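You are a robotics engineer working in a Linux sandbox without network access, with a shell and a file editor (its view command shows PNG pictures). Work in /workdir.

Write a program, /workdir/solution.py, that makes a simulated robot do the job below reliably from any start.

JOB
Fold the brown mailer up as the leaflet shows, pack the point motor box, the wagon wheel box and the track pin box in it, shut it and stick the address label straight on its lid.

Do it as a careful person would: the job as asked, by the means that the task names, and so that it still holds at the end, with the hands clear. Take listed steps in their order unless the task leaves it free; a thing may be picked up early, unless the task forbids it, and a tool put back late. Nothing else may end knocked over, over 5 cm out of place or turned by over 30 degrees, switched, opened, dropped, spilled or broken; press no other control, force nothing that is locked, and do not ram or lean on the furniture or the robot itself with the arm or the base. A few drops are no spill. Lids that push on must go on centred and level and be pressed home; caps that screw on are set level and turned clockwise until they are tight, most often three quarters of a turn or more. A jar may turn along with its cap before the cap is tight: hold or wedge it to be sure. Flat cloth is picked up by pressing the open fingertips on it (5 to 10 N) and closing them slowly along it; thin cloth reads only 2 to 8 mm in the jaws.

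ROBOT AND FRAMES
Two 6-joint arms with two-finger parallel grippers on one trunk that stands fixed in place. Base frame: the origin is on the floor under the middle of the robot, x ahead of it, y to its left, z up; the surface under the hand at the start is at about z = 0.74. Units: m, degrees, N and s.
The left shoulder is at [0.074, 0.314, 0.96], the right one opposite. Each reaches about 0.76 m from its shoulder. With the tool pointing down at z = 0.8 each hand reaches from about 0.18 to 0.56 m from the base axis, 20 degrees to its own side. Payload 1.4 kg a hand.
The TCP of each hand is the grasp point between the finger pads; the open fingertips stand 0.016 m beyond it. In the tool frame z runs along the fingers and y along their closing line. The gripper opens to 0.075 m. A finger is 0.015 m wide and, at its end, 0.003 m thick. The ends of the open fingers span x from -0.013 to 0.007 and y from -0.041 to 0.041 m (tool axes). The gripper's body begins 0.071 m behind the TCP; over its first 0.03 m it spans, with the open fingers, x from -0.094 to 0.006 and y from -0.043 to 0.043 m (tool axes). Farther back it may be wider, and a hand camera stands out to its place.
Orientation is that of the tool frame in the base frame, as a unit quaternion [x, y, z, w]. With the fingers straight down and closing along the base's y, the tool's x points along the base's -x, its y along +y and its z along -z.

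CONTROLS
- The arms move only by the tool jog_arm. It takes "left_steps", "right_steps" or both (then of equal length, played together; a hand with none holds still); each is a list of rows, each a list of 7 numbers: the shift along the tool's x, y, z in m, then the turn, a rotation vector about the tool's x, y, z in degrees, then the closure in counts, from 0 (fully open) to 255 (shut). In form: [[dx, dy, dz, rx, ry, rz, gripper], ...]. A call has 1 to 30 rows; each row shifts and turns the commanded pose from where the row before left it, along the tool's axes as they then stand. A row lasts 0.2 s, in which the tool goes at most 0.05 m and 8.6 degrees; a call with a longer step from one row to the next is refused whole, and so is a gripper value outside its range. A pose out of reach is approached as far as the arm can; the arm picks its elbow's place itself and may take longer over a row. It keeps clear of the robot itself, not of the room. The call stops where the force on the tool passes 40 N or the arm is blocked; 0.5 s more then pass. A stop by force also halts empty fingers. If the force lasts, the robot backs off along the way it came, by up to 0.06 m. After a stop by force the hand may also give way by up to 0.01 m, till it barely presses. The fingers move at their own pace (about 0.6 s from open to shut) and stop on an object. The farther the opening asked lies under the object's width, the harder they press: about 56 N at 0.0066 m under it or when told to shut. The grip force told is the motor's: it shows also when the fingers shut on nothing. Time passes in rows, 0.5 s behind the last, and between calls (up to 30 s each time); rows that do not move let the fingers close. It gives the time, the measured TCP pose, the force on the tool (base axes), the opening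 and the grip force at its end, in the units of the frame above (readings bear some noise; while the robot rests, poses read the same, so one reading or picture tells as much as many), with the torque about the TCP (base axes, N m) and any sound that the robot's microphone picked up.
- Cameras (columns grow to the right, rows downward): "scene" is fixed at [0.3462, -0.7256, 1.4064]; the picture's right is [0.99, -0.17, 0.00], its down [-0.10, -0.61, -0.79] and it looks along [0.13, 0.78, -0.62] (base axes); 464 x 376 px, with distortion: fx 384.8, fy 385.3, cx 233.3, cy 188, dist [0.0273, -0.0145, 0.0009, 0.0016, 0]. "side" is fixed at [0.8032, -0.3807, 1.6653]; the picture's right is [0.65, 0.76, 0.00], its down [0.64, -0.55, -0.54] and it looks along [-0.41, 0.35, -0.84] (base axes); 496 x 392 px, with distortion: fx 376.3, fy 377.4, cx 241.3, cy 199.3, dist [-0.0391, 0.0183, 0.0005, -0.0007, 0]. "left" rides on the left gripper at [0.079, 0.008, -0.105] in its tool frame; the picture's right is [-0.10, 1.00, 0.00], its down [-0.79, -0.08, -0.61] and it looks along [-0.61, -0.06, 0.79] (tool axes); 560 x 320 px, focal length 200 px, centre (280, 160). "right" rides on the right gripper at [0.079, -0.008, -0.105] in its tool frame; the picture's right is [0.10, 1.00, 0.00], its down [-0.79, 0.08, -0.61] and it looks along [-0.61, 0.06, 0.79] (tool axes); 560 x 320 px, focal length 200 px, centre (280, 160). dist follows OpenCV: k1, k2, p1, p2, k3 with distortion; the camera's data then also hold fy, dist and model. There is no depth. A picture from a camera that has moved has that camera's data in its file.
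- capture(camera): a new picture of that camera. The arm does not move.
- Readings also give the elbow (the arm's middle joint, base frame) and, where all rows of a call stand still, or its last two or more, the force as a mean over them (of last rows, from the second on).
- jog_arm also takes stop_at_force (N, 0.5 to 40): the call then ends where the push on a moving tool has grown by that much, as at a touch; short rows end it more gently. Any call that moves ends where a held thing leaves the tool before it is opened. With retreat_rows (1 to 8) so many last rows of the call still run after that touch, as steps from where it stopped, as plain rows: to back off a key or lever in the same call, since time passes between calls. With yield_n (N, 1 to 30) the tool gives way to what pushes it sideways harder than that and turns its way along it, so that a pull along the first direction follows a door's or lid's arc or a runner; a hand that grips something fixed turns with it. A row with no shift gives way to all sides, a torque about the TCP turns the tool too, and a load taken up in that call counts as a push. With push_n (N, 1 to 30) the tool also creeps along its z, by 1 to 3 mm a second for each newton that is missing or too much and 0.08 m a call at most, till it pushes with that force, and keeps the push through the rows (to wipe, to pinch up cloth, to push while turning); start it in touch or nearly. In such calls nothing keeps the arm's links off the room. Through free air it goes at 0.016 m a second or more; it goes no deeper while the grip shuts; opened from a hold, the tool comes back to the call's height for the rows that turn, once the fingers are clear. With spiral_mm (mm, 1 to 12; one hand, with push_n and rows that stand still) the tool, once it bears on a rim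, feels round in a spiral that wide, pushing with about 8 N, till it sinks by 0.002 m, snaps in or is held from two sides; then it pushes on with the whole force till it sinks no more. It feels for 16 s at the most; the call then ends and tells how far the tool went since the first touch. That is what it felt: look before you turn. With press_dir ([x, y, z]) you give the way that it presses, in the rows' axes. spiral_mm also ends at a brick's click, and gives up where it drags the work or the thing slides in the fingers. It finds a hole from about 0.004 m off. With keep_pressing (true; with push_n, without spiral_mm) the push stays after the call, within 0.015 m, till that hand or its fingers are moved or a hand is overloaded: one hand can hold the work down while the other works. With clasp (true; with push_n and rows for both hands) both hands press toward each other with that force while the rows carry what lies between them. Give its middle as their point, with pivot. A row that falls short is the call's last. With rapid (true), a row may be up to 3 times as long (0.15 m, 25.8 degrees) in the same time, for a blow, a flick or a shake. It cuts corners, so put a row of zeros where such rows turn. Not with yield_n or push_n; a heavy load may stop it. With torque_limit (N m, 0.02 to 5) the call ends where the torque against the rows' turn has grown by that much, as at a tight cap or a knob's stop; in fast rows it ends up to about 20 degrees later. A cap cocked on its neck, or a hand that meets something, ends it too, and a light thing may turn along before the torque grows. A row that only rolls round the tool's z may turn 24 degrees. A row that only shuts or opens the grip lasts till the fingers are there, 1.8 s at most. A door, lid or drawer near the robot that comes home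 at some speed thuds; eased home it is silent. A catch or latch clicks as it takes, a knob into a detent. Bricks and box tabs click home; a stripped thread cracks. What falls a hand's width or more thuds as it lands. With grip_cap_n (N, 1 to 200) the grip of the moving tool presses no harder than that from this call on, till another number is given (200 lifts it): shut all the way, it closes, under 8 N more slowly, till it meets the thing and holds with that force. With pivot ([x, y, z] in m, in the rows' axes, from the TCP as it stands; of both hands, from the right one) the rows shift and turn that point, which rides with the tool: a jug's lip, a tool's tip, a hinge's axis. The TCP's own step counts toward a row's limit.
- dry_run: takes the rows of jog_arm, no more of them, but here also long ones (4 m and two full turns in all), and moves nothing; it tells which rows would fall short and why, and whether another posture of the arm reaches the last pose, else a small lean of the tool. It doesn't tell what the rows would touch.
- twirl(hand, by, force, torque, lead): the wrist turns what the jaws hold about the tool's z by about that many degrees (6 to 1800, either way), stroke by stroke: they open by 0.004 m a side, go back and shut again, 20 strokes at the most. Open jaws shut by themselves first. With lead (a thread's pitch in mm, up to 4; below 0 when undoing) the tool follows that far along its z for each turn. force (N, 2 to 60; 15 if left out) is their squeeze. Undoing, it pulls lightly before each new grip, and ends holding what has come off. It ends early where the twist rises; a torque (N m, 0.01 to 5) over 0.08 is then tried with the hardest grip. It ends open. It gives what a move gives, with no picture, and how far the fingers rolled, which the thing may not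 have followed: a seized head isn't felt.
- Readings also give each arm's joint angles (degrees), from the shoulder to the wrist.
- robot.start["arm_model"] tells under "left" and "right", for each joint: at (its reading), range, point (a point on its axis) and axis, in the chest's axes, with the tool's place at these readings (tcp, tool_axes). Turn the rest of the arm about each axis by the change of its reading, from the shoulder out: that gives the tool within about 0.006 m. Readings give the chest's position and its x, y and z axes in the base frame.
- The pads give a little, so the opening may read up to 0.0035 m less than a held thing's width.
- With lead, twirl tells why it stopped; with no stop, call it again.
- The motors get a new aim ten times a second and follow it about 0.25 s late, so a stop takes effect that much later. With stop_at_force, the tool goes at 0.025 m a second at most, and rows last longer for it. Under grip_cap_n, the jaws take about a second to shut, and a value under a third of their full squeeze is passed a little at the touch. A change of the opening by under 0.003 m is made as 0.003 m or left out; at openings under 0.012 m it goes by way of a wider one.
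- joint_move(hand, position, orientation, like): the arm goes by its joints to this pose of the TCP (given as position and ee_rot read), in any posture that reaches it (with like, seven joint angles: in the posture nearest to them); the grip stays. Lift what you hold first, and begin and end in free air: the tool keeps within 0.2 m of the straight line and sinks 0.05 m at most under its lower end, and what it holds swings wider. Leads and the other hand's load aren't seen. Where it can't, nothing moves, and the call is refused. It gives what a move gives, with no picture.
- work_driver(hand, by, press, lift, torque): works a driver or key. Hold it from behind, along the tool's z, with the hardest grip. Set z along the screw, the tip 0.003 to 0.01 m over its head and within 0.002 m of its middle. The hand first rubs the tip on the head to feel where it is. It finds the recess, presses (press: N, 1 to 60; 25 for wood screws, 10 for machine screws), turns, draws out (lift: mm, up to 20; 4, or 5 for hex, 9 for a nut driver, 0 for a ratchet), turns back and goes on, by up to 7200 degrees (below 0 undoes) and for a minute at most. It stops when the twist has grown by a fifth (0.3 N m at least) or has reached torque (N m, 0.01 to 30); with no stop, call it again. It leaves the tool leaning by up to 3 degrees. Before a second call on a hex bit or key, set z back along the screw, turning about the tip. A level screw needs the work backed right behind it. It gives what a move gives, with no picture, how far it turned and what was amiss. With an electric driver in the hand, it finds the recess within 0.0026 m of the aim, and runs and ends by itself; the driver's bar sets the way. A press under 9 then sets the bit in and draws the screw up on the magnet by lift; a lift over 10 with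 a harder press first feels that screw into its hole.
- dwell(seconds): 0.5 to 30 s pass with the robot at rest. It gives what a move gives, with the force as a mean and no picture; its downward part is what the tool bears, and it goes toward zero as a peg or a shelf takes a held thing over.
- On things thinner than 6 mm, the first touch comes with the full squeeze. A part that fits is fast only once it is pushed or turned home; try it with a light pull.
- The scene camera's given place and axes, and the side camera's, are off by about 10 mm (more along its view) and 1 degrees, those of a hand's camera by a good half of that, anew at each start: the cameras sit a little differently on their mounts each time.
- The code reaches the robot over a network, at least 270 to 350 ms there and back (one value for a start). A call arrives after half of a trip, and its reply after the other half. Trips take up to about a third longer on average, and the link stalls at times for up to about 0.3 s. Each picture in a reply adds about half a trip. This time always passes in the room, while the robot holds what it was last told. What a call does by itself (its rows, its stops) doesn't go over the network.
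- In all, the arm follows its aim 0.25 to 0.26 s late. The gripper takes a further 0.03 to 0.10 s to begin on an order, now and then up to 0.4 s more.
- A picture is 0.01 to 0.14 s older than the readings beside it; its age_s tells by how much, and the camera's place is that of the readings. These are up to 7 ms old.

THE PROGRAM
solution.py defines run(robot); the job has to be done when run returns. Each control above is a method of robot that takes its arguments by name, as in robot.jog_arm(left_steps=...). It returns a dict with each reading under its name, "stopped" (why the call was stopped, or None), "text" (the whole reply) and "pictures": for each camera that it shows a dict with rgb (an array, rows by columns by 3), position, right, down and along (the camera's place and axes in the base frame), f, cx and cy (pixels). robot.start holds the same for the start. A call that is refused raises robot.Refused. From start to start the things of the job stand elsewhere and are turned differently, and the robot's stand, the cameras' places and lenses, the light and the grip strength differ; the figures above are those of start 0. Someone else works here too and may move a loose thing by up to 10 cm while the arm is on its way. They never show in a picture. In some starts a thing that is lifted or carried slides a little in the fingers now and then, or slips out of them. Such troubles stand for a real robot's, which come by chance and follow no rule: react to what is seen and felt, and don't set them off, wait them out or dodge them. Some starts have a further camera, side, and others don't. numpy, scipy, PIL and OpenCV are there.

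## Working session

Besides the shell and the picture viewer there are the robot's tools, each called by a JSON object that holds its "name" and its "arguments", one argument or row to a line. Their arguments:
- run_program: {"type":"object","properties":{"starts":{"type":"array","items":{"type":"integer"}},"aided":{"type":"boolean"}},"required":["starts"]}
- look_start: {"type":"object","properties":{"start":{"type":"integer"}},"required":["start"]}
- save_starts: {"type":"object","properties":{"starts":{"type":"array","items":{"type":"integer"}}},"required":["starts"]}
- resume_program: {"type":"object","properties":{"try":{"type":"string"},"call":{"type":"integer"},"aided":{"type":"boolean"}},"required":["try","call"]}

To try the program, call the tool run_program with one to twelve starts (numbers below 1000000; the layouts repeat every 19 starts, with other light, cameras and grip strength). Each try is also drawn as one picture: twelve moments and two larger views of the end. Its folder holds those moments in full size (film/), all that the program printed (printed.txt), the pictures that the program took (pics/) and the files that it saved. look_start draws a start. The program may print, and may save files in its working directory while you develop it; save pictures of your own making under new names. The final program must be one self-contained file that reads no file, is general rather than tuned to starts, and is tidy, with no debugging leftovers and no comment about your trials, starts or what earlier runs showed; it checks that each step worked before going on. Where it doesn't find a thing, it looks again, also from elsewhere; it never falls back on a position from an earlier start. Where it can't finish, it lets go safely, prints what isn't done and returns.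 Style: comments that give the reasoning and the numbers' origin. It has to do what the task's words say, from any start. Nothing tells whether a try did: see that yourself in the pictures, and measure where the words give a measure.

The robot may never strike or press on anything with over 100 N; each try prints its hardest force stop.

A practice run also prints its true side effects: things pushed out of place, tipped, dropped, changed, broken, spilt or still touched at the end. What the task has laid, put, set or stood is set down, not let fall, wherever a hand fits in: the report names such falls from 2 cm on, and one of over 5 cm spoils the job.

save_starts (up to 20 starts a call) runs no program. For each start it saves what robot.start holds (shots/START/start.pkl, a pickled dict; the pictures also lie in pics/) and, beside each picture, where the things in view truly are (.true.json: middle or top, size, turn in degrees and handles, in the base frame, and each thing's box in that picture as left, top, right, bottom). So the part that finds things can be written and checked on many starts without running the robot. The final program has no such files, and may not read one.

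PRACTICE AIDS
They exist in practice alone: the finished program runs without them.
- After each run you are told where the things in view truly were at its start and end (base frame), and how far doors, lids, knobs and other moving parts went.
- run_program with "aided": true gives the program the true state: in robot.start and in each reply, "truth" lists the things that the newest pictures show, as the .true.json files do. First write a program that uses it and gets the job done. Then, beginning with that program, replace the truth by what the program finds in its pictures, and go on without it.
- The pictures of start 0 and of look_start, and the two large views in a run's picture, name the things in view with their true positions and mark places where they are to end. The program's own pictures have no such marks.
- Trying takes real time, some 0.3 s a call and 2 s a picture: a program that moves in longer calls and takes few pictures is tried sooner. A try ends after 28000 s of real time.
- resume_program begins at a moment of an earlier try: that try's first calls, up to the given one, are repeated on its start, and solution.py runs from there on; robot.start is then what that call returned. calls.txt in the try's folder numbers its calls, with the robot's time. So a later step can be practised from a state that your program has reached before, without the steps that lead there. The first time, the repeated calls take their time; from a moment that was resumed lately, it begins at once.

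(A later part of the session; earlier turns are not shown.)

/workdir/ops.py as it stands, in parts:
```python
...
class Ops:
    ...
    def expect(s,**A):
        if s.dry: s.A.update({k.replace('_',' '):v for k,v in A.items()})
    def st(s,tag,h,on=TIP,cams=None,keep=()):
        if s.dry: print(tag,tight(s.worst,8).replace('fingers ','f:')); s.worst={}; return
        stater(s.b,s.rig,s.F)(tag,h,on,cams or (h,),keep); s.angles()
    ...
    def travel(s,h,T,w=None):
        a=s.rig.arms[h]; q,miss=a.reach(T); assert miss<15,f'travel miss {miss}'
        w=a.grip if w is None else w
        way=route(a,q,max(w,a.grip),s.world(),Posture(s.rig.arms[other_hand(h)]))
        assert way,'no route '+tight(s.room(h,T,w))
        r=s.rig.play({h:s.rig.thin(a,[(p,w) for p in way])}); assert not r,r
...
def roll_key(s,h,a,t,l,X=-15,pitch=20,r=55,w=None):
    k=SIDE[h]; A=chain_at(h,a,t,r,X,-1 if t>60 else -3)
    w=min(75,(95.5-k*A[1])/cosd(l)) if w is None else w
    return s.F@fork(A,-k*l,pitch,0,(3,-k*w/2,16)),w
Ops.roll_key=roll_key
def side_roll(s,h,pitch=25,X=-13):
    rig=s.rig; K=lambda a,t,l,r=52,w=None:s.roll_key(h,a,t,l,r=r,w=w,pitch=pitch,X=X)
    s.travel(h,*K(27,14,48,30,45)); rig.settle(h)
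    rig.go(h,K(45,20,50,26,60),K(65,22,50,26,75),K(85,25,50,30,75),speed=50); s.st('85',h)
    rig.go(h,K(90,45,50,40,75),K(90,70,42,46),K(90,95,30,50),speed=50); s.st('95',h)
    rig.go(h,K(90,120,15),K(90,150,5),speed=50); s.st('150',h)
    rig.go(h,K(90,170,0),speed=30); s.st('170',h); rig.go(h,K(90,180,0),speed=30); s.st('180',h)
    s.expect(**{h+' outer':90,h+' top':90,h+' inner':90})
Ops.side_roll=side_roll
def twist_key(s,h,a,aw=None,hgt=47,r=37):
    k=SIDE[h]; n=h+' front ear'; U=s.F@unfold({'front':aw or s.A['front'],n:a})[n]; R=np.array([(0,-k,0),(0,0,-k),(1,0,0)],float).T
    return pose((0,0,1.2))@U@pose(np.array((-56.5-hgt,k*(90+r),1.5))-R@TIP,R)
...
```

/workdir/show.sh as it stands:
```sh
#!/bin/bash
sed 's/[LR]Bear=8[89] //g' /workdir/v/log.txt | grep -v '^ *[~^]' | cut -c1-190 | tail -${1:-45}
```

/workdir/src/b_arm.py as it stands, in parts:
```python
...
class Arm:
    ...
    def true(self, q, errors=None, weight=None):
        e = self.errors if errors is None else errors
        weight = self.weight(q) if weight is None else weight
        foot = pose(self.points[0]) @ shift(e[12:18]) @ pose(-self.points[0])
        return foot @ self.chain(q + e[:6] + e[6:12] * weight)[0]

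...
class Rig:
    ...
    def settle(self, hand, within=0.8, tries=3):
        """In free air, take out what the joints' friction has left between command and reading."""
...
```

```bash
cd /workdir && cat src/d_see.py; cat runs/054_start0/solution.py; echo ------; cat runs/056_start0/solution.py; echo -----; cat runs/049_start0/solution.py; echo ----; cat runs/005_start0/solution.py
```

```text
# ---------------------------------------------------------------- seeing the mailer

def rim_points(spacing=5.0):
    """Points along every panel's outline: panel number, flat position, outward normal."""
    rows = []
    for k, (_, _, _, outline) in enumerate(PANELS.values()):
        for a, b in zip(outline, np.roll(outline, -1, 0)):
            length = np.linalg.norm(b - a) - 4      # corners are left out: they blur
            count, along = int(np.ceil(length / spacing)), unit(b - a)
            rows += [(k, *(a + along * (2 + (i + 0.5) * length / count)), 0, along[1], -along[0], 0)
                     for i in range(count if length > 4 else 0)]
    rows = np.array(rows)
    rows = rows[(rows[:, 1] > -128) | (abs(rows[:, 2]) > 13)]   # the front wall's thumb notch
    return rows[:, 0].astype(int), rows[:, 1:4], rows[:, 4:7]


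RIM_PANEL, RIM_AT, RIM_OUT = rim_points()


def hangs_on(panel, crease):
    return panel == crease or panel is not None and hangs_on(PANELS[panel][0], crease)


MOVED_BY = np.array([[hangs_on(p, c) for c in CREASES] for p in PANELS], float)


class Mailer:
    """Where the mailer is and how far each crease is folded."""

    def __init__(self, frame, angles=None):
        self.frame, self.angles = frame, {**dict.fromkeys(CREASES, 0.0), **(angles or {})}

    def copy(self):
        return Mailer(self.frame.copy(), self.angles)

    def panels(self):
        return np.array([self.frame @ T for T in unfold(self.angles).values()])

    def hits(self, eye, points):
        """How far along each ray from the eye through a point it meets each panel: 1 at the point, inf never."""
        out = np.full((len(points), len(PANELS)), np.inf)
        for k, (T, (_, _, _, outline)) in enumerate(zip(self.panels(), PANELS.values())):
            e, p = carry(inverse(T), eye), carry(inverse(T), points)
            sides = unit(np.roll(outline, -1, 0) - outline) @ [[0, -1], [1, 0]]
            for z in (0.3, CARD - 0.3):
                t = (z - e[2]) / np.where(abs(p[:, 2] - e[2]) < 1e-9, 1e-9, p[:, 2] - e[2])
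                spot = e[:2] + t[:, None] * (p - e)[:, :2]
                inside = (spot @ sides.T - (outline * sides).sum(1)).max(1) < 0.3
                out[:, k] = np.minimum(out[:, k], np.where(inside & (t > 0), t, np.inf))
        return out

    def outline_in(self, view):
        """The rim points in sight: index, place, pixel, outward direction in the picture, and if card lies behind."""
        T = self.panels()[RIM_PANEL]
        R, eye = T[:, :3, :3], view.pose[:3, 3]
        low = np.einsum("nij,nj->ni", R, RIM_AT) + T[:, :3, 3]
        out, up = np.einsum("nij,nj->ni", R, RIM_OUT), R[:, :, 2]
        # Of a cut edge's two lines the outline is the far one where the cut faces the camera.
        above, facing = ((eye - low) * up).sum(1) > CARD / 2, ((eye - low) * out).sum(1) > 0
        X = low + up * CARD * (above != facing)[:, None]
        uv = view.pixels(X)
        along = view.pixels(X + np.cross(up, out)) - uv
        normal = unit(along) @ [[0, -1], [1, 0]]
        outward = ((view.pixels(X + out) - uv) * normal).sum(1)
        normal *= np.sign(outward)[:, None]
        scale = view.depth(X) / view.f[0]       # mm a pixel
        ok = (view.depth(X) > 25) & view.shows(uv) & (np.linalg.norm(along, axis=1) * scale > 0.25)
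        index = np.flatnonzero(ok)
        X, uv, normal, scale = X[ok], uv[ok], normal[ok], scale[ok]
        side = (normal @ view.pose[:3, :2].T) * scale[:, None]
        distance = np.linalg.norm(X - eye, axis=1)
        inner, outer = self.hits(eye, X - 0.5 * side), self.hits(eye, X + 3.5 * side)
        inner[np.arange(len(X)), RIM_PANEL[index]] = np.inf
        clear = (1 - inner.min(1)) * distance < 5
        beyond = (outer.min(1) - 1) * distance
        return index[clear], X[clear], uv[clear], normal[clear], beyond[clear]


def peaks(score):
    """Place of each row's highest value, to a fraction of a sample, and that value."""
    k = np.clip(score.argmax(1), 1, score.shape[1] - 2)
    a, b, c = (score[np.arange(len(k)), k + i] for i in (-1, 0, 1))
    return k + np.clip(0.5 * (a - c) / np.minimum(a - 2 * b + c, -1e-6), -1, 1), b


def card_edges(view, mailer, reach):
    """Look along the normals of the expected outline for the step from brown card to anything greyer."""
    index, X, uv, normal, beyond = mailer.outline_in(view)
    keep = np.isinf(beyond)
    index, X, uv, normal = index[keep], X[keep], uv[keep], normal[keep]
    if not len(index):
        return index, X, uv, normal, 0
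    steps = np.arange(-reach - 3, reach + 3.01, 0.5)
    line = uv[:, None] + normal[:, None] * steps[:, None]
    rgb, shown = view.sample(line), view.shows(line)
    redness = rgb[..., 0] - rgb[..., 2]
    tint = redness / (rgb.sum(-1) + 10)
    # Card is about 0.2 redder than the grey table by this measure, whatever the light's cast.
    usable = (tint[:, :-12] - tint[:, 12:] > 0.07) & shown[:, :-12] & shown[:, 12:]
    at, strength = peaks((redness[:, 4:-8] - redness[:, 8:-4]) * usable)
    offset = -reach + 0.5 * at
    ok = (strength > 4) & (abs(offset) < reach - 0.3)
    return index[ok], X[ok], uv[ok] + normal[ok] * offset[ok, None], normal[ok], len(ok)


def fit_mailer(views, mailer, loose, creases=None, shake=(0.8, 0.25), reaches=(12, 7, 4, 2.5, 2.5)):
    """Move the model until its outline lies on the card's edges in the views.

    loose: spreads of the frame's six freedoms; creases: spread of each angle that may change;
    shake: how far each camera may be off (mm, degrees). Returns the model with its support noted.
    """
    creases = creases or {}
    columns = [CREASES.index(c) for c in creases]
    spread = np.r_[loose, list(creases.values()), np.tile(np.repeat(shake, 3), len(views))] + 1e-6
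    x, first, told = np.zeros(len(spread)), 6 + len(columns), [v.pose for v in views]

    def place():
        frame = pose(mailer.frame[:3, 3] + x[:3], turn(x[3:6]) @ mailer.frame[:3, :3])
        for i, (view, T) in enumerate(zip(views, told)):
            d = x[first + 6 * i:first + 6 * i + 6]
            view.pose = pose(T[:3, 3] + d[:3], turn(d[3:]) @ T[:3, :3])
        return Mailer(frame, {**mailer.angles, **{c: mailer.angles[c] + a for c, a in zip(creases, x[6:])}})

    for reach in reaches:
        model = place()
        found = [card_edges(v, model, reach) for v in views]
        panels = model.panels()
        local = [np.einsum("nij,nj->ni", np.linalg.inv(panels)[RIM_PANEL[f[0]]], np.c_[f[1], np.ones(len(f[1]))]) for f in found]
        for _ in range(3):
            model = place()
            panels = model.panels()
            rows, misses = [], []
            for i, (view, (index, _, seen, normal, _)) in enumerate(zip(views, found)):
                X = np.einsum("nij,nj->ni", panels[RIM_PANEL[index]], local[i])[:, :3]
                uv = view.pixels(X)
                pull = np.stack([((view.pixels(X + e) - uv) * normal).sum(1) for e in np.eye(3)], -1)
                J = np.zeros((len(X), len(x)))
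                J[:, :3], J[:, 3:6] = pull, np.radians(np.cross(X - model.frame[:3, 3], pull))
                for j, k in enumerate(columns):
                    _, point, axis, _ = PANELS[CREASES[k]]
                    lever = np.cross(X - carry(panels[k + 1], point), pull) @ (panels[k + 1][:3, :3] @ axis)
                    J[:, 6 + j] = np.radians(lever) * MOVED_BY[RIM_PANEL[index], k]
                J[:, first + 6 * i:first + 6 * i + 6] = -np.c_[pull, np.radians(np.cross(X - view.pose[:3, 3], pull))]
                rows.append(J)
                misses.append(((seen - uv) * normal).sum(1))
            J, miss = np.vstack(rows), np.concatenate(misses)
            width = reach / 4       # neighbouring points err alike, hence the generous 2.5 below
            weight = 1 / (1 + (miss / width) ** 2) / (2.5 * width) ** 2
            H = J.T @ (J * weight[:, None]) + np.diag(spread ** -2)
            x += np.linalg.solve(H, J.T @ (weight * miss) - x / spread ** 2)
    model = place()
    model.cameras = [v.pose for v in views]
    for view, T in zip(views, told):
        view.pose = T
    model.information = H
    model.doubt = dict(zip(("x", "y", "z", "roll", "pitch", "yaw", *creases), np.sqrt(np.diag(np.linalg.inv(H)))))
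    model.met = int((abs(miss) < 1).sum())
    model.share = model.met / max(sum(f[4] for f in found), 1)
    return model


# ---------------------------------------------------------------- calibration

def finger_edges(opening):
    """Points on the fingers' outline, its direction there, and the way out in the picture."""
    rows = []
    for s in (-1, 1):
        lines = [(0, 1, 8, 1), (1, 2, 12, 1)] + ([(3, 4, 8, -1)] if opening > 55 else [])
        for a, b, count, way in lines:
            for t in np.linspace(0.1, 0.85, count):
                point = FINGER[a] + (FINGER[b] - FINGER[a]) * t + (0, opening / 2, 0)
                rows.append((*point * (1, s, 1), *unit(FINGER[b] - FINGER[a]) * (1, s, 1), way * s, 0))
        rows += [(*(FINGER[0] * (1, 0.6, 1) + (0, opening / 2, 0)) * (1, s, 1), 0, 1, 0, 0, -1)] * 2
    return np.split(np.array(rows), (3, 6), axis=1)


def finger_offset(arm, views):
    """How far the camera sits off its told place on the hand, from where it sees the dark fingers."""
    lines = []
    for view in views:
        X, along, way = finger_edges(view.opening)
        normal = unit(view.pixels(X + along, arm.lens) - view.pixels(X, arm.lens)) @ [[0, -1], [1, 0]]
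        lines.append((view, X, normal * np.sign((normal * way).sum(1))[:, None]))

    def contrast(view, uv, normal):
        return view.sample(uv + 0.75 * normal)[..., 0] - view.sample(uv - 0.75 * normal)[..., 0]

    grid = np.stack(np.meshgrid(*[np.arange(-16.5, 17, 1.5)] * 3), -1).reshape(-1, 3)
    score = sum(np.tanh(contrast(v, v.pixels(X - grid[:, None], arm.lens), n) / 20).sum(1) for v, X, n in lines[:3])
    offset = grid[score.argmax()]
    for reach in (3, 2, 1.5):
        steps, rows, misses = np.arange(-reach, reach + 0.01, 0.25), [], []
        for view, X, normal in lines:
            uv, J = slopes(lambda d: view.pixels(X - d, arm.lens), offset)
            at, strength = peaks(contrast(view, uv[:, None] + normal[:, None] * steps[:, None], normal[:, None]))
            rows.append(np.einsum("ni,nij->nj", normal, J)[strength > 15])
            misses.append((0.25 * at - reach)[strength > 15])
        J, miss = np.vstack(rows), np.concatenate(misses)
        weight = 1 / (1 + (3 * miss / reach) ** 2)
        offset = offset + np.linalg.solve(J.T @ (J * weight[:, None]) + 0.01 * np.eye(3), J.T @ (weight * miss))
    return offset


def sight(view, mailer):
    """The camera's pose in the flat blank's frame and its covariance, or None where the fit is poor."""
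    fit = fit_mailer([view], mailer, np.zeros(6), shake=(15, 3), reaches=(22, 14, 8, 4, 2.5, 2.5))
    if fit.met < 60 or fit.share < 0.6:
        return None
    return view, inverse(mailer.frame) @ fit.cameras[0], np.linalg.inv(fit.information[6:, 6:])


def calibrate(rig, sights, frame):
    """Fit the blank's place and the errors of arms and fixed cameras to all sightings of the blank."""
    fingers = {h: finger_offset(a, [s[0] for s in sights if s[0].hand == h]) for h, a in rig.arms.items()}
    spread = np.r_[ERROR_SPREAD, ERROR_SPREAD, 50, 50, 10]
    expected = np.zeros(len(spread))
    for i, hand in enumerate(HANDS):
        expected[24 * i + 18:24 * i + 21], spread[24 * i + 18:24 * i + 21] = fingers[hand], 0.3
    mine = [s for s in sights if s[0].hand]
    weights = [rig.arms[s[0].hand].weight(s[0].q) for s in mine]
    play = np.diag(np.r_[0.8, 0.8, 0.5, 0.15, 0.15, 0.15] ** 2)     # backlash and the readings' rounding
    scales = [np.linalg.inv(np.linalg.cholesky(s[2] + play)) for s in mine]

    def misses(x):
        out = []
        for (view, seen, _), weight, scale in zip(mine, weights, scales):
            arm, e = rig.arms[view.hand], x[24 * HANDS.index(view.hand):][:24]
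            out.append(scale @ gap(arm.true(view.q, e, weight) @ arm.mount(e), frame @ level(*x[48:], 0) @ seen))
        return np.array(out)

    x = expected.copy()
    for round_ in range(4):
        miss, J = slopes(misses, x)
        trust = np.repeat(1 / (1 + (miss ** 2).sum(1) / 20) if round_ else np.ones(len(miss)), 6)
        J = J.reshape(-1, len(x))
        x -= np.linalg.solve(J.T @ (J * trust[:, None]) + np.diag(spread ** -2),
                             J.T @ (trust * miss.ravel()) + (x - expected) / spread ** 2)
    for i, hand in enumerate(HANDS):
        rig.arms[hand].errors = x[24 * i:24 * i + 24]
    frame = frame @ level(*x[48:], 0)
    for view, seen, _ in sights:
        if not view.hand:
            d = inverse(view.told) @ frame @ seen
            rig.fixed[view.name] = np.r_[d[:3, 3], turn_of(d)]
    return frame, np.sqrt((miss ** 2).mean(1))
import sys; sys.path.insert(0,'/workdir')
from ops import *
def body(b):
    o=b.resume('/workdir/runs/049_start0/ck_back.pkl'); s=Ops(b,o); rig=s.rig; F=s.F
    h='left'; s.nip(h,F@level(-56.5,25,-90,0),-1,72.6,top=30); s.expect(front=10); F=s.sync(); assert s.A['front']>4
    G=F@level(-56.5,35,-90,0); s.park(h); args=dict(top=160,w=30,l0=28,l1=0,pitch=(10,36)); B,_=fold_path(G,-1,72.6,s.A['front'],**args)
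    s.hold('right',[(10,-55),(25,-55),(25,-40)],(0,0,-24),s.postures(h,[B(a) for a in (60,110,150)],30),[{'front':120},{'front':150}])
    s.fold(h,G,-1,72.6,s.A['front'],f=2.5,**args); s.expect(front=89,left_front_ear=-36,right_front_ear=-36); F=s.sync(); b.check('front',o)
    for h in HANDS:
        g=other_hand(h); k=SIDE[h]
        for x in HANDS: s.lift(x); s.park(x)
        s.hold(g,[(0,-k*130)],(0,0,-22),s.postures(h,[twist_key(s,h,a) for a in (12,60,110,140,162)],30)); s.twist(h); F=s.sync()
    for x in HANDS: s.lift(x); s.park(x)
    s.drag('left',level(345,-15,0)); F=s.F; b.check('ears',o)
    h='left'; s.nip(h,F@level(-15,173.1,0,0),1,71,top=26); F=s.sync()
    g='right'; at=(110,28); a0=s.A['back']; s.travel(g,s.ear_grip(g,a0,46-91+a0,at)@pose((0,0,-35)),20); s.wall_stroke(g,a0,91,None,46,at); s.expect(back=90); F=s.sync()
    s.side_lift(h,pitch=24); F=s.sync(); b.check('lifted',o)
    s.side_roll(h); b.check('squeeze',o); rig.grasp(h,7); s.st('squeeze',h); rig.grasp(h,40); s.st('open',h,keep=(h,))
def run(robot): runner(body,robot,centre=(360,15,780),size=250,span=300)
if __name__=='__main__': body(Dry())
------
import sys; sys.path.insert(0,'/workdir')
from ops import *
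def body(b):
    o=b.resume('/workdir/runs/055_start0/ck_lifted.pkl'); s=Ops(b,o); rig=s.rig; F=s.F; h='left'; s.A['left outer']=40
    s.side_roll(h); b.check('squeeze',o); rig.grasp(h,7); s.st('squeeze',h); rig.grasp(h,40); s.st('open',h,keep=(h,))
def run(robot): runner(body,robot,centre=(360,15,780),size=250,span=300)
if __name__=='__main__': body(Dry())
-----
import sys; sys.path.insert(0,'/workdir')
from ops import *
def body(b):
    o=b.resume('/workdir/runs/028_start0/ck_ears.pkl'); s=Ops(b,o); rig=s.rig; s.st('s','left',cams=('side',)); F=s.sync(); s.A.update({'left back ear':89,'right back ear':89}); s.park('left')
    h='right'; s.travel(h,s.ear_grip(h,0,0,(95,36))@pose((0,0,-35)),20)
    s.wall_stroke(h,0,59,24,55); s.wall_stroke(h,24,83,35,55); E=s.wall_stroke(h,35,96,42,55); rig.go(h,E(42)@pose((0,0,-45)),slack=30); s.st('free',h,cams=(h,'side')); F=s.sync(); s.park(h)
    s.slide(level(425,F[1,3],0),spots=((-10,125),(-10,-125))); F=s.F; s.park('right'); s.park('left'); b.check('back',o)
    h='left'; s.nip(h,F@level(-56.5,25,-90,0),-1,72.6,top=30); s.expect(front=10); F=s.sync(); assert s.A['front']>4
    G=F@level(-56.5,35,-90,0); s.park(h); args=dict(top=150,w=30,l0=28,l1=0,pitch=(10,38)); B,_=fold_path(G,-1,72.6,s.A['front'],**args)
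    s.hold('right',[(10,-55),(25,-55),(25,-40)],(0,0,-26),s.postures(h,[B(a) for a in (60,110,150)],30),[{'front':120},{'front':150}])
    s.fold(h,G,-1,72.6,s.A['front'],f=2.5,**args); s.expect(front=83)
    s.st('front','left',cams=('left','side')); F=s.sync(); b.check('front',o)
    for h in HANDS:
        g=other_hand(h); k=SIDE[h]
        for x in HANDS: s.lift(x); s.park(x)
        s.hold(g,[(-10,-k*135)],(0,0,-22)); s.curl(h); F=s.sync()
    for x in HANDS: s.lift(x); s.park(x)
    s.st('end','left',cams=('side','scene'),keep=('side',)); s.sync(); b.check('ears',o)
def run(robot): runner(body,robot,centre=(430,-15,780),size=250)
if __name__=='__main__': body(Dry())
----
import sys; sys.path.insert(0,'/workdir')
from dev import *
def body(b):
    rig=Rig(b); T={t['name']:t for t in b.start['truth']}['brown mailer']
    M=Mailer(level(T['centre'][0]*1000,T['centre'][1]*1000,T['yaw']+90)); c=M.frame[:3,3]
    park=lambda h: rig.swing(h,tool((300,430*SIDE[h],950)))
    park('left'); S=[]
    for h in ('right','left'):
        s=SIDE[h]
        for dx,dy,z,lean,facing,op in ((0,0,170,(15,-15),-20,75),(-20,50,110,(0,0),0,0),(0,100,90,(10,-35),0,75),(40,-30,110,(30,-10),30,0),(0,20,100,(15,-15),-80,75),(-60,0,130,(20,5),-120,0),(60,40,80,(35,-25),-40,75)):
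            rig.swing(h,tool(c+(dx,s*dy,z),(lean[0],s*lean[1]),s*facing),op); rig.note(b.dwell(seconds=0.5))
            v=rig.look(h); r=sight(v,M); b.p(h,rig.arms[h].q,r is not None)
            if r: S.append(r)
        park(h)
    for cam in rig.fixed:
        r=sight(rig.look(cam),M); b.p(cam,r is not None)
        if r: S.append(r)
    t=time.time(); M.frame,res=calibrate(rig,S,M.frame); b.p(M.frame[:3,3],yaw_of(M.frame),res,time.time()-t,rig.fixed)
    for h in HANDS: b.p(rig.arms[h].errors.round(2).tolist())
    for h in HANDS:
        a=rig.arms[h]; s=SIDE[h]
        for at,lean,f in (((0,0),(0,0),0),((-30,60*s),(20,-20*s),-60*s)):
            rig.swing(h,M.frame@tool((*at,60),lean,f),0); rig.go(h,M.frame@tool((*at,12),lean,f)); rig.settle(h); o=[]
            for z in (8,4,0,-4):
                rig.go(h,M.frame@tool((*at,z),lean,f)); o.append((float(carry(inverse(M.frame)@a.now(),TIP)[2].round(1)),float(a.force[2])))
            b.p(h,o); rig.go(h,M.frame@tool((*at,60),lean,f))
        park(h)
    b.check('cal',dict(rig=rig,M=M))
def run(robot): runner(body,robot)
```

View /workdir/start0/pics/000_scene.png

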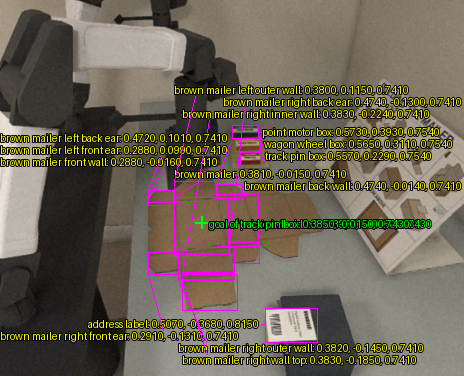

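```bash
cd /workdir && cat runs/056_start0/log.txt; echo; cat runs/053_start0/log.txt; echo; cat runs/052_start0/log.txt | tail -20; ls runs/056_start0 runs/056_start0/pics runs/056_start0/film
```

```text
[373] 85 [-15.6 117.9  80.7] [-0.3  1.3 -1. ] w75 RBear=94 LWtop=10 LIwall=14 LOwall=86 RFear=90 LFear=90 LBear=89 M=[348, -19, 742],3,t0
[375] 95 [-10.9  66.2  63.7] [-1.2  2.2  3.1] w65 RBear=94 LWtop=62 LIwall=28 LOwall=90 RFear=90 LFear=90 LBear=90 M=[347, -21, 741],4,t0
[377] 150 [-10.7  73.9  34.7] [-1.4  1.1  2.1] w36 RBear=95 LWtop=99 LIwall=46 LOwall=90 RFear=89 LFear=90 LBear=90 Fwall=88 M=[347, -23, 741],4,t0
[379] 170 [-11.7  79.7  30.4] [-1.1  3.5 11.4] w24 RBear=95 LWtop=99 LIwall=62 LOwall=90 RFear=89 LFear=90 LBear=90 Bwall=90 M=[346, -23, 741],4,t0
[381] 180 [-10.3  82.   30.3] [-4.6  3.  17.4] w22 RBear=95 LWtop=95 LIwall=68 LOwall=90 RFear=89 LFear=90 LBear=90 Bwall=90 M=[346, -23, 741],4,t0
CHECK squeeze 381
[383] squeeze [-10.4  82.   30.3] [-3.6  3.6 17.3] w22 RBear=95 LWtop=94 LIwall=69 LOwall=90 RFear=89 LFear=90 LBear=90 Bwall=90 M=[346, -23, 741],4,t0
[385] open [-10.9  80.1  32. ] [-0.1  0.7  1.4] w40 RBear=95 LWtop=85 LIwall=68 LOwall=89 RFear=89 LFear=90 LBear=89 Bwall=90 M=[346, -23, 741],4,t0

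[373] rolled [-8.5 88.8 23.4] [-0.5 -1.2  1.2] w12 LOwall=90 LIwall=115 RBear=94 LFear=90 LWtop=63 LBear=90 RFear=90 Bwall=90 M=[352, -25, 741],4,t0
CHECK squeeze 373
[375] squeeze [-8.5 89.6 23.1] [ 0.1 -0.8  4.2] w8 LOwall=90 LIwall=116 RBear=94 LFear=90 LWtop=63 LBear=90 RFear=90 Bwall=90 M=[352, -26, 741],3,t0
[377] down2 [-8.8 89.4 22.8] [ 0.5 -0.6  7.8] w8 LOwall=90 LIwall=116 RBear=94 LFear=90 LWtop=63 LBear=90 RFear=90 Bwall=90 M=[352, -26, 741],3,t0
29.2
[379] down4 [-8.6 89.8 22.2] [-1.2  0.4 13.1] w8 LOwall=90 LIwall=116 RBear=94 LFear=90 LWtop=63 LBear=90 RFear=90 Bwall=90 M=[352, -26, 741],3,t0
29.2
[381] down6 [-8.9 89.6 21.5] [-2.6  1.7 20. ] w8 LOwall=90 LIwall=116 RBear=94 LFear=90 LWtop=63 LBear=90 RFear=90 Bwall=90 M=[352, -26, 741],3,t0
29.0
[383] down9 [-8.7 90.2 20.7] [-6.6  2.8 26.8] w8 LOwall=90 LIwall=116 RBear=94 LFear=90 LWtop=64 LBear=90 RFear=90 Bwall=90 M=[352, -26, 742],3,t0
29.4
[385] shut [-8.4 90.1 20.7] [-6.2  2.6 26.2] w8 LOwall=90 LIwall=116 RBear=94 LFear=90 LWtop=64 LBear=90 RFear=90 Bwall=90 M=[352, -26, 741],3,t0
[388] open [-6.7 89.3 23.2] [-0.2 -0.4  0.6] w40 LOwall=89 LIwall=108 RBear=94 LFear=89 LWtop=56 LBear=90 RFear=90 Bwall=90 M=[352, -25, 741],3,t0

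[353] back91 [ 27.7 -88.7  55.1] [-1.  -0.5  5. ] w2 Fwall=81 RFear=90 Bwall=90 RBear=91 LIwall=3 M=[355, -19, 742],1,t0
CHECK held 353
[358] under [-17.8 220.1  49.4] [-0.8  4.5  0. ] w30 Fwall=81 RFear=90 LOwall=6 Bwall=91 LWtop=14 RBear=93 LIwall=17 M=[356, -27, 742],2,t0
[360] pinch [-17.  201.2  60.4] [0.1 1.8 0.7] w2 Fwall=81 RFear=90 LOwall=4 Bwall=90 LWtop=22 RBear=92 LIwall=32 M=[355, -23, 742],2,t0
[363] raised [-19.4  91.5 134.4] [1.7 2.5 3.1] w2 LFear=90 RFear=90 Bwall=89 LWtop=15 RBear=94 LIwall=20 M=[355, -23, 743],4,t2
[367] free [-29.8 176.5 137.8] [-0.3 -0.9 -0.9] w25 RFear=90 Bwall=90 LWtop=8 RBear=93 LIwall=14 M=[352, -23, 741],3,t0
CHECK lifted 367
[373] roll47,20 [-11.3 197.1  81.7] [-0.3  0.4  0. ] w74 RFear=90 LOwall=47 Bwall=90 LWtop=8 RBear=93 LIwall=14 M=[352, -23, 742],3,t0
[375] roll65,35 [-13.3 145.6 100.4] [0.  1.  0.2] w74 LFear=90 RFear=90 LOwall=68 Bwall=90 LWtop=11 RBear=93 LIwall=17 M=[352, -23, 742],3,t0
[377] roll80,52 [-12.7  96.7  95.4] [-1.7  1.7  0.5] w74 LFear=90 RFear=90 LOwall=90 LBear=90 Bwall=90 LWtop=12 RBear=93 LIwall=18 M=[352, -23, 742],3,t0
[379] roll89,65 [-12.6  69.3  79.8] [-0.7  1.6  0.5] w75 LFear=90 RFear=90 LOwall=90 LBear=90 Bwall=90 LWtop=30 RBear=94 LIwall=32 M=[351, -24, 741],4,t0
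[381] roll90,90 [-10.3  62.7  65.2] [-0.9  1.8  1.9] w74 LFear=90 RFear=90 LOwall=90 LBear=90 Bwall=90 LWtop=50 RBear=94 LIwall=34 M=[352, -26, 741],3,t0
[383] roll90,120 [-10.1  65.2  49.3] [-1.6  1.5  2. ] w59 Fwall=82 LFear=90 RFear=90 LOwall=90 LBear=90 Bwall=90 LWtop=66 RBear=94 LIwall=49 M=[352, -26, 741],4,t0
[385] roll90,150 [-9.4 73.4 32.9] [0.1 0.3 2.2] w39 Fwall=82 LFear=90 RFear=90 LOwall=90 LBear=90 Bwall=90 LWtop=67 RBear=94 LIwall=80 M=[351, -26, 741],4,t0
[387] roll90,170 [-10.5  82.2  25.1] [0.7 0.3 0.6] w21 Fwall=82 LFear=90 RFear=90 LOwall=90 LBear=90 Bwall=90 LWtop=67 RBear=95 LIwall=101 M=[351, -26, 741],4,t0
[389] roll90,180 [-9.5 88.6 21.4] [-0.1 -1.3  0.1] w12 Fwall=82 LFear=90 RFear=90 LOwall=90 LBear=90 Bwall=90 LWtop=67 RBear=95 LIwall=111 M=[351, -26, 741],4,t0
[391] squeeze [-9.9 88.9 21.5] [ 0.6 -1.   0.4] w9 Fwall=82 LFear=90 RFear=90 LOwall=90 LBear=90 Bwall=90 LWtop=67 RBear=95 LIwall=113 M=[351, -26, 741],4,t0
[393] opened [-9.8 88.1 21.7] [0.1 0.1 0.2] w25 Fwall=82 LFear=90 RFear=90 LOwall=90 LBear=90 Bwall=90 LWtop=63 RBear=95 LIwall=108 M=[351, -26, 741],4,t0
[396] end [-13.6  92.1  94.1] [ 0.7 -0.4 -0.5] w25 LFear=89 RFear=90 LOwall=60 LBear=90 Bwall=90 ROwall=1 LWtop=38 RBear=92 LIwall=65 M=[352, -18, 743],3,t1
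CHECK rolled 396
runs/056_start0:
calls.txt
ck_squeeze.pkl
film
film.png
log.pkl
log.txt
pics
printed.txt
sheet.png
solution.py

runs/056_start0/film:
00_526s.png
01_526s.png
02_555s.png
03_555s.png
04_555s.png
05_555s.png
06_585s.png
07_585s.png
08_585s.png
09_585s.png
10_598s.png
11_598s.png

runs/056_start0/pics:
425_left.json
425_left.png
429_left.json
429_left.png
431_left.json
431_left.png
433_left.json
433_left.png
435_left.json
435_left.png
437_left.json
437_left.png
439_left.json
439_left.png
441_left.json
441_left.png
```

```bash
cd /workdir && python3 - <<'E'
import pickle,cv2,numpy as np
L=pickle.load(open('runs/056_start0/log.pkl','rb'))
caps=[r for n,k,r in L if n=='capture']
for t in caps[-2]['truth']: print(t)
import json
T=json.load(open('shots/0/pics/000_scene.true.json')) if False else None
import glob
f=glob.glob('shots/0/**/*scene.true.json',recursive=True)[0]
for t in json.load(open(f)): 
    print({k:v for k,v in t.items() if k!='box'})
ims=[cv2.imread(f'runs/056_start0/pics/{n}_left.png') for n in (431,433,437,441)]
ims=[cv2.resize((255*(i[::-1,::-1][20:260,140:420]/255.)**.6).astype(np.uint8),None,fx=2,fy=2,interpolation=cv2.INTER_CUBIC) for i in ims]
cv2.imwrite('v/a.png',np.vstack([np.hstack(ims[:2]),np.hstack(ims[2:])]))
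E
```

```text
{'name': 'brown mailer', 'centre': [0.346, -0.023, 0.741], 'size': [0.186, 0.113, 0.003], 'yaw': -86.0, 'tilt': 0, 'foot_top_z': [0.74, 0.743]}
{'name': 'point motor box', 'centre': [0.573, 0.393, 0.754], 'size': [0.085, 0.05, 0.017], 'yaw': -5.0, 'tilt': 0, 'foot_top_z': [0.746, 0.763]}
{'name': 'brown mailer inside', 'top': [0.35, -0.023, 0.743], 'size': [0.142, 0.086], 'yaw': -86.0}
{'name': 'wagon wheel box', 'centre': [0.565, 0.311, 0.754], 'size': [0.075, 0.045, 0.016], 'yaw': -5.0, 'tilt': 0, 'foot_top_z': [0.746, 0.762]}
{'name': 'track pin box', 'centre': [0.557, 0.229, 0.754], 'size': [0.06, 0.04, 0.016], 'yaw': -5.0, 'tilt': 0, 'foot_top_z': [0.746, 0.762]}
{'name': 'address label', 'centre': [0.507, -0.368, 0.815], 'size': [0.06, 0.08, 0.0], 'yaw': -97.0, 'tilt': 0, 'foot_top_z': [0.814, 0.816]}
{'name': 'brown mailer left inner wall', 'centre': [0.341, 0.053, 0.78], 'handles': [[0.341, 0.044, 0.753]], 'moves': 'turns', 'axis': [1.0, 0.07, 0.0], 'pivot': [0.34, 0.063, 0.814], 'now': 69.0, 'shut_open': [90.0, 0.0]}
{'name': 'brown mailer left outer wall', 'centre': [0.339, 0.07, 0.778], 'moves': 'turns', 'axis': [1.0, 0.07, 0.0], 'pivot': [0.339, 0.07, 0.741], 'now': 90.1, 'shut_open': [90.0, 0.0]}
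{'name': 'brown mailer left front ear', 'centre': [0.307, 0.064, 0.778], 'handles': [[0.327, 0.066, 0.774]], 'moves': 'turns', 'axis': [0.04, 0.0, -1.0], 'pivot': [0.282, 0.062, 0.779], 'now': 90.0, 'shut_open': [90.0, 0.0]}
{'name': 'brown mailer right back ear', 'centre': [0.384, -0.108, 0.777], 'handles': [[0.365, -0.108, 0.773]], 'moves': 'turns', 'axis': [0.0, 0.0, -1.0], 'pivot': [0.409, -0.108, 0.779], 'now': 95.1, 'shut_open': [90.0, 0.0]}
{'name': 'brown mailer left wall top', 'centre': [0.34, 0.066, 0.814], 'moves': 'turns', 'axis': [1.0, 0.07, 0.0], 'pivot': [0.339, 0.07, 0.814], 'now': 93.7, 'shut_open': [90.0, 0.0]}
{'name': 'brown mailer left back ear', 'centre': [0.371, 0.069, 0.777], 'handles': [[0.352, 0.068, 0.773]], 'moves': 'turns', 'axis': [0.0, 0.0, 1.0], 'pivot': [0.396, 0.071, 0.779], 'now': 89.7, 'shut_open': [90.0, 0.0]}
{'name': 'brown mailer right front ear', 'centre': [0.321, -0.115, 0.778], 'handles': [[0.34, -0.114, 0.774]], 'moves': 'turns', 'axis': [-0.04, 0.0, 1.0], 'pivot': [0.295, -0.117, 0.779], 'now': 89.4, 'shut_open': [90.0, 0.0]}
{'name': 'brown mailer right lid wing', 'centre': [0.411, -0.128, 0.869], 'handles': [[0.413, -0.156, 0.879]], 'moves': 'turns', 'axis': [-0.01, 0.0, -1.0], 'pivot': [0.409, -0.1, 0.868], 'now': 0.1, 'shut_open': [90.0, 0.0]}
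{'name': 'brown mailer right outer wall', 'centre': [0.356, -0.153, 0.742], 'moves': 'turns', 'axis': [-1.0, -0.07, 0.0], 'pivot': [0.353, -0.116, 0.741], 'now': 0.2, 'shut_open': [90.0, 0.0]}
{'name': 'brown mailer back wall', 'centre': [0.403, -0.019, 0.778], 'moves': 'turns', 'axis': [0.07, -1.0, 0.0], 'pivot': [0.403, -0.019, 0.741], 'now': 90.2, 'shut_open': [90.0, 0.0]}Traceback (most recent call last):
  File "<stdin>", line 10, in <module>
AttributeError: 'str' object has no attribute 'items'
```

View /workdir/v/a.png

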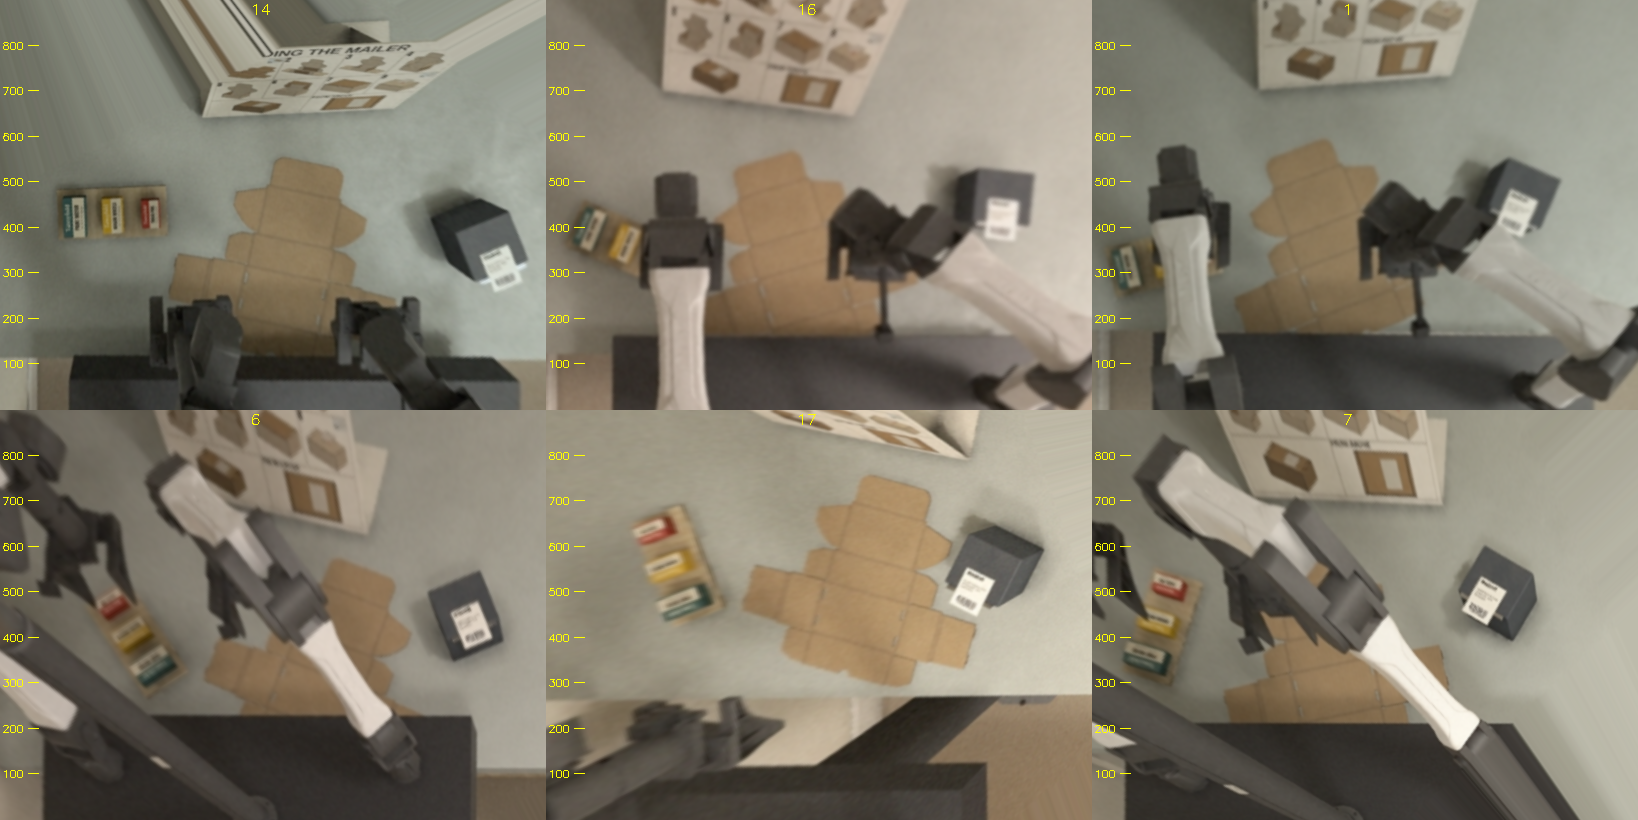

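```bash
cd /workdir && python3 - <<'E'
import pickle,cv2,numpy as np
ims=[cv2.imread(f'runs/056_start0/pics/{n}_left.png') for n in (431,433,437,441)]
ims=[cv2.resize((255*(i[::-1,::-1][20:260,140:420]/255.)**.6).astype(np.uint8),None,fx=2,fy=2,interpolation=cv2.INTER_CUBIC) for i in ims]
cv2.imwrite('v/a.png',np.vstack([np.hstack(ims[:2]),np.hstack(ims[2:])]))
E
```

```text
(no output)
```

View /workdir/v/a.png

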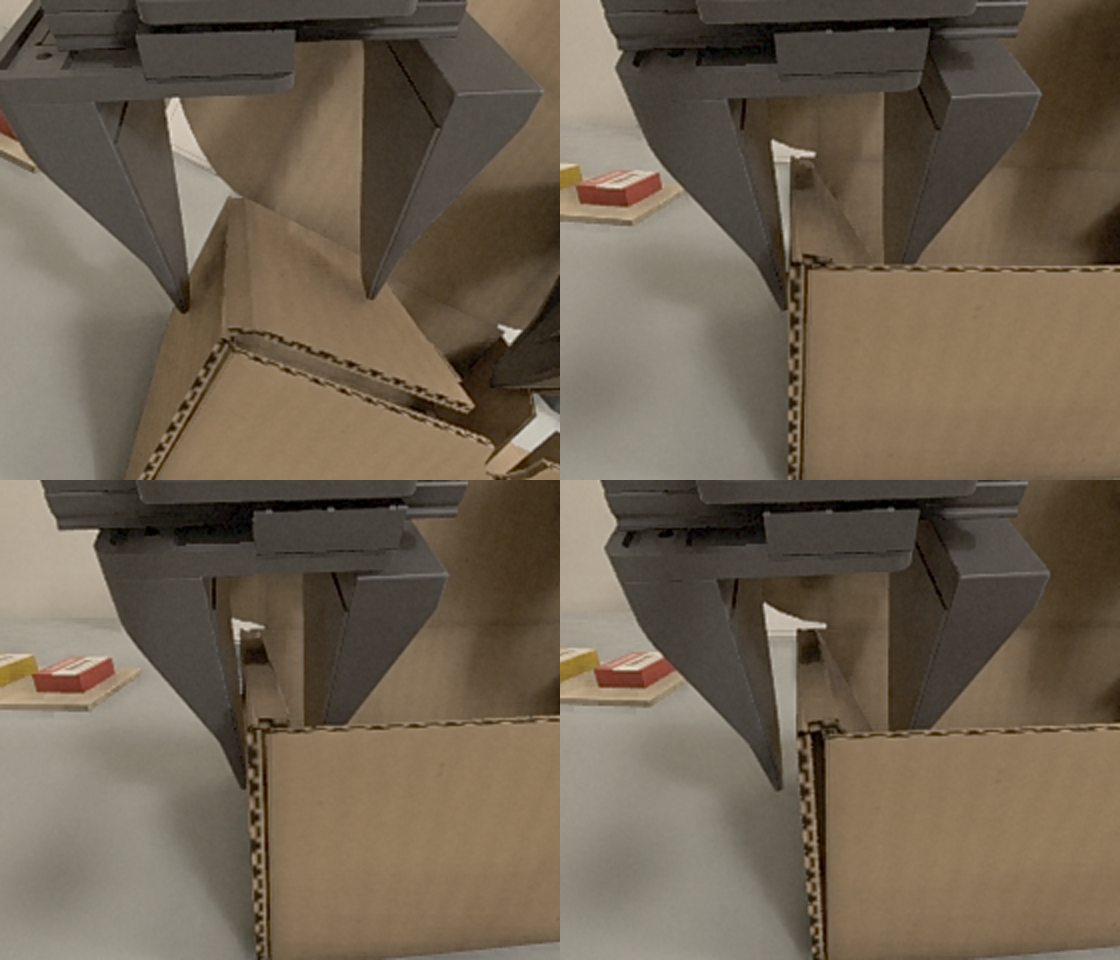

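```bash
cd /workdir
python3 - <<'E'
import re
s=open('ops.py').read()
a=s.index('def side_roll'); b=s.index('Ops.side_roll')
s=s[:a]+'''def side_roll(s,h,pitch=25,X=-13):
    rig=s.rig; K=lambda a,t,l,r=52,w=None:s.roll_key(h,a,t,l,r=r,w=w,pitch=pitch,X=X)
    s.travel(h,*K(27,14,48,30,45)); rig.settle(h)
    rig.go(h,K(45,20,50,26,60),K(65,22,50,26,75),K(85,25,50,30,75),speed=50); s.st('85',h)
    rig.go(h,K(90,30,50,45,75),K(90,35,48,64,75),speed=50); s.st('35',h)
    rig.go(h,K(90,55,38,65,75),K(90,75,26,65,75),speed=50); s.st('75',h)
    rig.go(h,K(90,95,16,64),K(90,115,12,62),speed=50); s.st('115',h)
    rig.go(h,K(90,135,8,60),K(90,150,4,58),speed=50); s.st('150',h)
    rig.go(h,K(90,165,0,56),speed=30); s.st('165',h); rig.go(h,K(90,173,0,55),speed=30); s.st('173',h); rig.go(h,K(90,180,0,54),speed=30); s.st('180',h)
    s.expect(**{h+' outer':90,h+' top':90,h+' inner':90})
'''+s[b:]
open('ops.py','w').write(s)
E
python3 solution.py
```

```text
85 f:left inner=-4 left inner=-2 f:left top=-1 f:left outer=-0 stand=2
35 f:left inner=-8 left inner=-5 stand=4
75 f:left front ear=3
115 f:left front ear=3 stand=7
150 f:left front ear=4 f:left back ear=5 stand=7 f:lid=7 f:left wing=8 f:tuck=8
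165 f:left back ear=4 f:left front ear=4 stand=7 f:left wing=8
173 f:left back ear=4 f:left front ear=4 stand=7 f:left wing=8
180 f:left back ear=4 f:left front ear=4 stand=7 f:left wing=8
squeeze f:left outer=-2 f:left inner=-1 f:left top=-0 f:left front ear=2 f:left back ear=4 stand=7 f:left wing=8
open stand=7 f:left wing=8
```

{"name": "resume_program", "arguments": {
  "try": "055_start0",
  "call": 370,
  "aided": true
}}

```text
start 0: the program ran to its end; ended at 607 s after 24 calls; force stops 0; side effects: parcel right back ear is still touched; picture: runs/057_start0/film.png
truly, at the start (base frame, m): brown mailer middle [0.381, -0.015, 0.741], turned -89.0 degrees; point motor box middle [0.573, 0.393, 0.754], turned -5.0 degrees; brown mailer inside top [0.385, -0.015, 0.743], turned -89.0 degrees; wagon wheel box middle [0.565, 0.311, 0.754], turned -5.0 degrees; track pin box middle [0.557, 0.229, 0.754], turned -5.0 degrees; address label middle [0.507, -0.368, 0.815], turned -97.0 degrees; brown mailer right front ear middle [0.291, -0.131, 0.741], turned to -0.0 degrees (shut 90.0, open 0.0); brown mailer front wall middle [0.288, -0.016, 0.741], turned to 0.0 degrees (shut 90.0, open 0.0); brown mailer right outer wall middle [0.382, -0.145, 0.741], turned to -0.0 degrees (shut 90.0, open 0.0); brown mailer right wall top middle [0.383, -0.185, 0.741], turned to 0.0 degrees (shut 90.0, open 0.0); brown mailer right inner wall middle [0.383, -0.224, 0.741], turned to 0.0 degrees (shut 90.0, open 0.0); brown mailer right back ear middle [0.474, -0.13, 0.741], turned to 0.0 degrees (shut 90.0, open 0.0); brown mailer back wall middle [0.474, -0.014, 0.741], turned to -0.0 degrees (shut 90.0, open 0.0); brown mailer left front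 ear middle [0.288, 0.099, 0.741], turned to -0.0 degrees (shut 90.0, open 0.0); brown mailer left outer wall middle [0.38, 0.115, 0.741], turned to -0.0 degrees (shut 90.0, open 0.0); brown mailer left back ear middle [0.472, 0.101, 0.741], turned to 0.0 degrees (shut 90.0, open 0.0)
truly, at the end (base frame, m): brown mailer middle [0.347, -0.022, 0.742], turned -86.0 degrees; point motor box middle [0.573, 0.393, 0.754], turned -5.0 degrees; wagon wheel box middle [0.565, 0.311, 0.754], turned -5.0 degrees; track pin box middle [0.557, 0.229, 0.754], turned -5.0 degrees; address label middle [0.507, -0.368, 0.815], turned -97.0 degrees; brown mailer left outer wall middle [0.34, 0.071, 0.778], turned to 89.7 degrees (shut 90.0, open 0.0); brown mailer left inner wall middle [0.34, 0.064, 0.78], turned to 98.5 degrees (shut 90.0, open 0.0); brown mailer left front ear middle [0.308, 0.065, 0.777], turned to 89.5 degrees (shut 90.0, open 0.0); brown mailer right back ear middle [0.384, -0.107, 0.777], turned to 94.9 degrees (shut 90.0, open 0.0); brown mailer left wall top middle [0.34, 0.068, 0.815], turned to 80.9 degrees (shut 90.0, open 0.0); brown mailer right front ear middle [0.321, -0.114, 0.777], turned to 89.4 degrees (shut 90.0, open 0.0); brown mailer right lid wing middle [0.411, -0.127, 0.869], turned to 0.1 degrees (shut 90.0, open 0.0); brown mailer right outer wall middle [0.356, -0.152, 0.742], turned to 0.1 degrees (shut 90.0, open 0.0); brown mailer back wall middle [0.403, -0.018, 0.778], turned to 90.2 degrees (shut 90.0, open 0.0); brown mailer front wall middle [0.289, -0.026, 0.778], turned to 88.1 degrees (shut 90.0, open 0.0); brown mailer right wall top middle [0.359, -0.191, 0.742], turned to 0.4 degrees (shut 90.0, open 0.0)
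truly, parts that move: brown mailer right front ear turns from 90 (shut) to 0 (open) degrees: -0 at the start, -0 to 89.5 on the way, 89.4 at the end; brown mailer front wall turns from 90 (shut) to 0 (open) degrees: 0 at the start, 0 to 88.1 on the way, 88.1 at the end; brown mailer right outer wall turns from 90 (shut) to 0 (open) degrees: -0 at the start, -0 to 0.4 on the way, 0.1 at the end; brown mailer right wall top turns from 90 (shut) to 0 (open) degrees: 0 at the start, 0 to 0.4 on the way, 0.4 at the end; brown mailer right inner wall turns from 90 (shut) to 0 (open) degrees: 0 at the start, 0 to 0 on the way, 0 at the end; brown mailer right back ear turns from 90 (shut) to 0 (open) degrees: 0 at the start, 0 to 95 on the way, 94.9 at the end; brown mailer back wall turns from 90 (shut) to 0 (open) degrees: -0 at the start, -0 to 90.2 on the way, 90.2 at the end; brown mailer left front ear turns from 90 (shut) to 0 (open) degrees: -0 at the start, -0 to 90.5 on the way, 89.5 at the end
```

```bash
cd /workdir && ./show.sh
```

```text
[376] 85 [-15.5 119.   82. ] [ 0.8  0.5 -1.4] w75 RBear=94 LWtop=10 LIwall=14 RFear=90 LOwall=85 LFear=90 Bwall=90 M=[347, -19, 742],4,t0
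[378] 35 [-13.9  86.  109.5] [0.1 0.3 0. ] w75 RBear=94 LWtop=13 LIwall=19 RFear=90 LOwall=90 LFear=90 Bwall=90 M=[347, -19, 742],4,t0
[380] 75 [-13.2  62.4  86.5] [-0.4  2.6  0.9] w75 RBear=94 LWtop=38 LIwall=32 RFear=89 LOwall=90 LFear=90 Bwall=90 M=[347, -19, 742],4,t0
[382] 115 [-12.1  62.4  52.6] [-0.9  1.1  1.6] w66 RBear=94 LWtop=76 LIwall=33 RFear=89 LOwall=90 LFear=90 Bwall=90 Fwall=88 M=[347, -20, 741],4,t0
[384] 150 [-12.1  74.7  31.2] [-1.1  1.7  4. ] w38 RBear=94 LWtop=99 LIwall=47 RFear=89 LOwall=90 LFear=90 Bwall=90 Fwall=88 M=[347, -21, 741],4,t0
[386] 165 [-11.6  80.9  27.3] [-0.7  1.2  5.4] w25 RBear=95 LWtop=98 LIwall=63 RFear=89 LOwall=90 LFear=90 Bwall=90 Fwall=88 M=[346, -22, 741],4,t0
[388] 173 [-11.9  82.4  26.9] [-2.8  1.9 11. ] w20 RBear=95 LWtop=83 LIwall=83 RFear=89 LOwall=90 LFear=90 Bwall=90 Fwall=88 M=[347, -22, 741],4,t0
   STOP 389 stopped in row 1 (left hand): the held thing left the tool; the commanded pose is now the measured one
   NOTE 389 heard click, click
[390] 180 [-12.7  88.6  24.9] [ 0.7 -0.1  0.5] w11 RBear=95 LWtop=80 LIwall=99 RFear=89 LOwall=90 LFear=90 Bwall=90 Fwall=88 M=[347, -22, 741],4,t0
CHECK squeeze 390
[392] squeeze [-12.4  88.4  25.1] [1.1 1.3 1.2] w9 RBear=95 LWtop=81 LIwall=100 RFear=89 LOwall=90 LFear=90 Bwall=90 Fwall=88 M=[347, -22, 742],4,t0
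[394] open [-12.3  88.4  25.2] [0.  0.3 0.1] w40 RBear=95 LWtop=81 LIwall=98 RFear=89 LOwall=90 LFear=90 Bwall=90 Fwall=88 M=[347, -22, 742],4,t0
```

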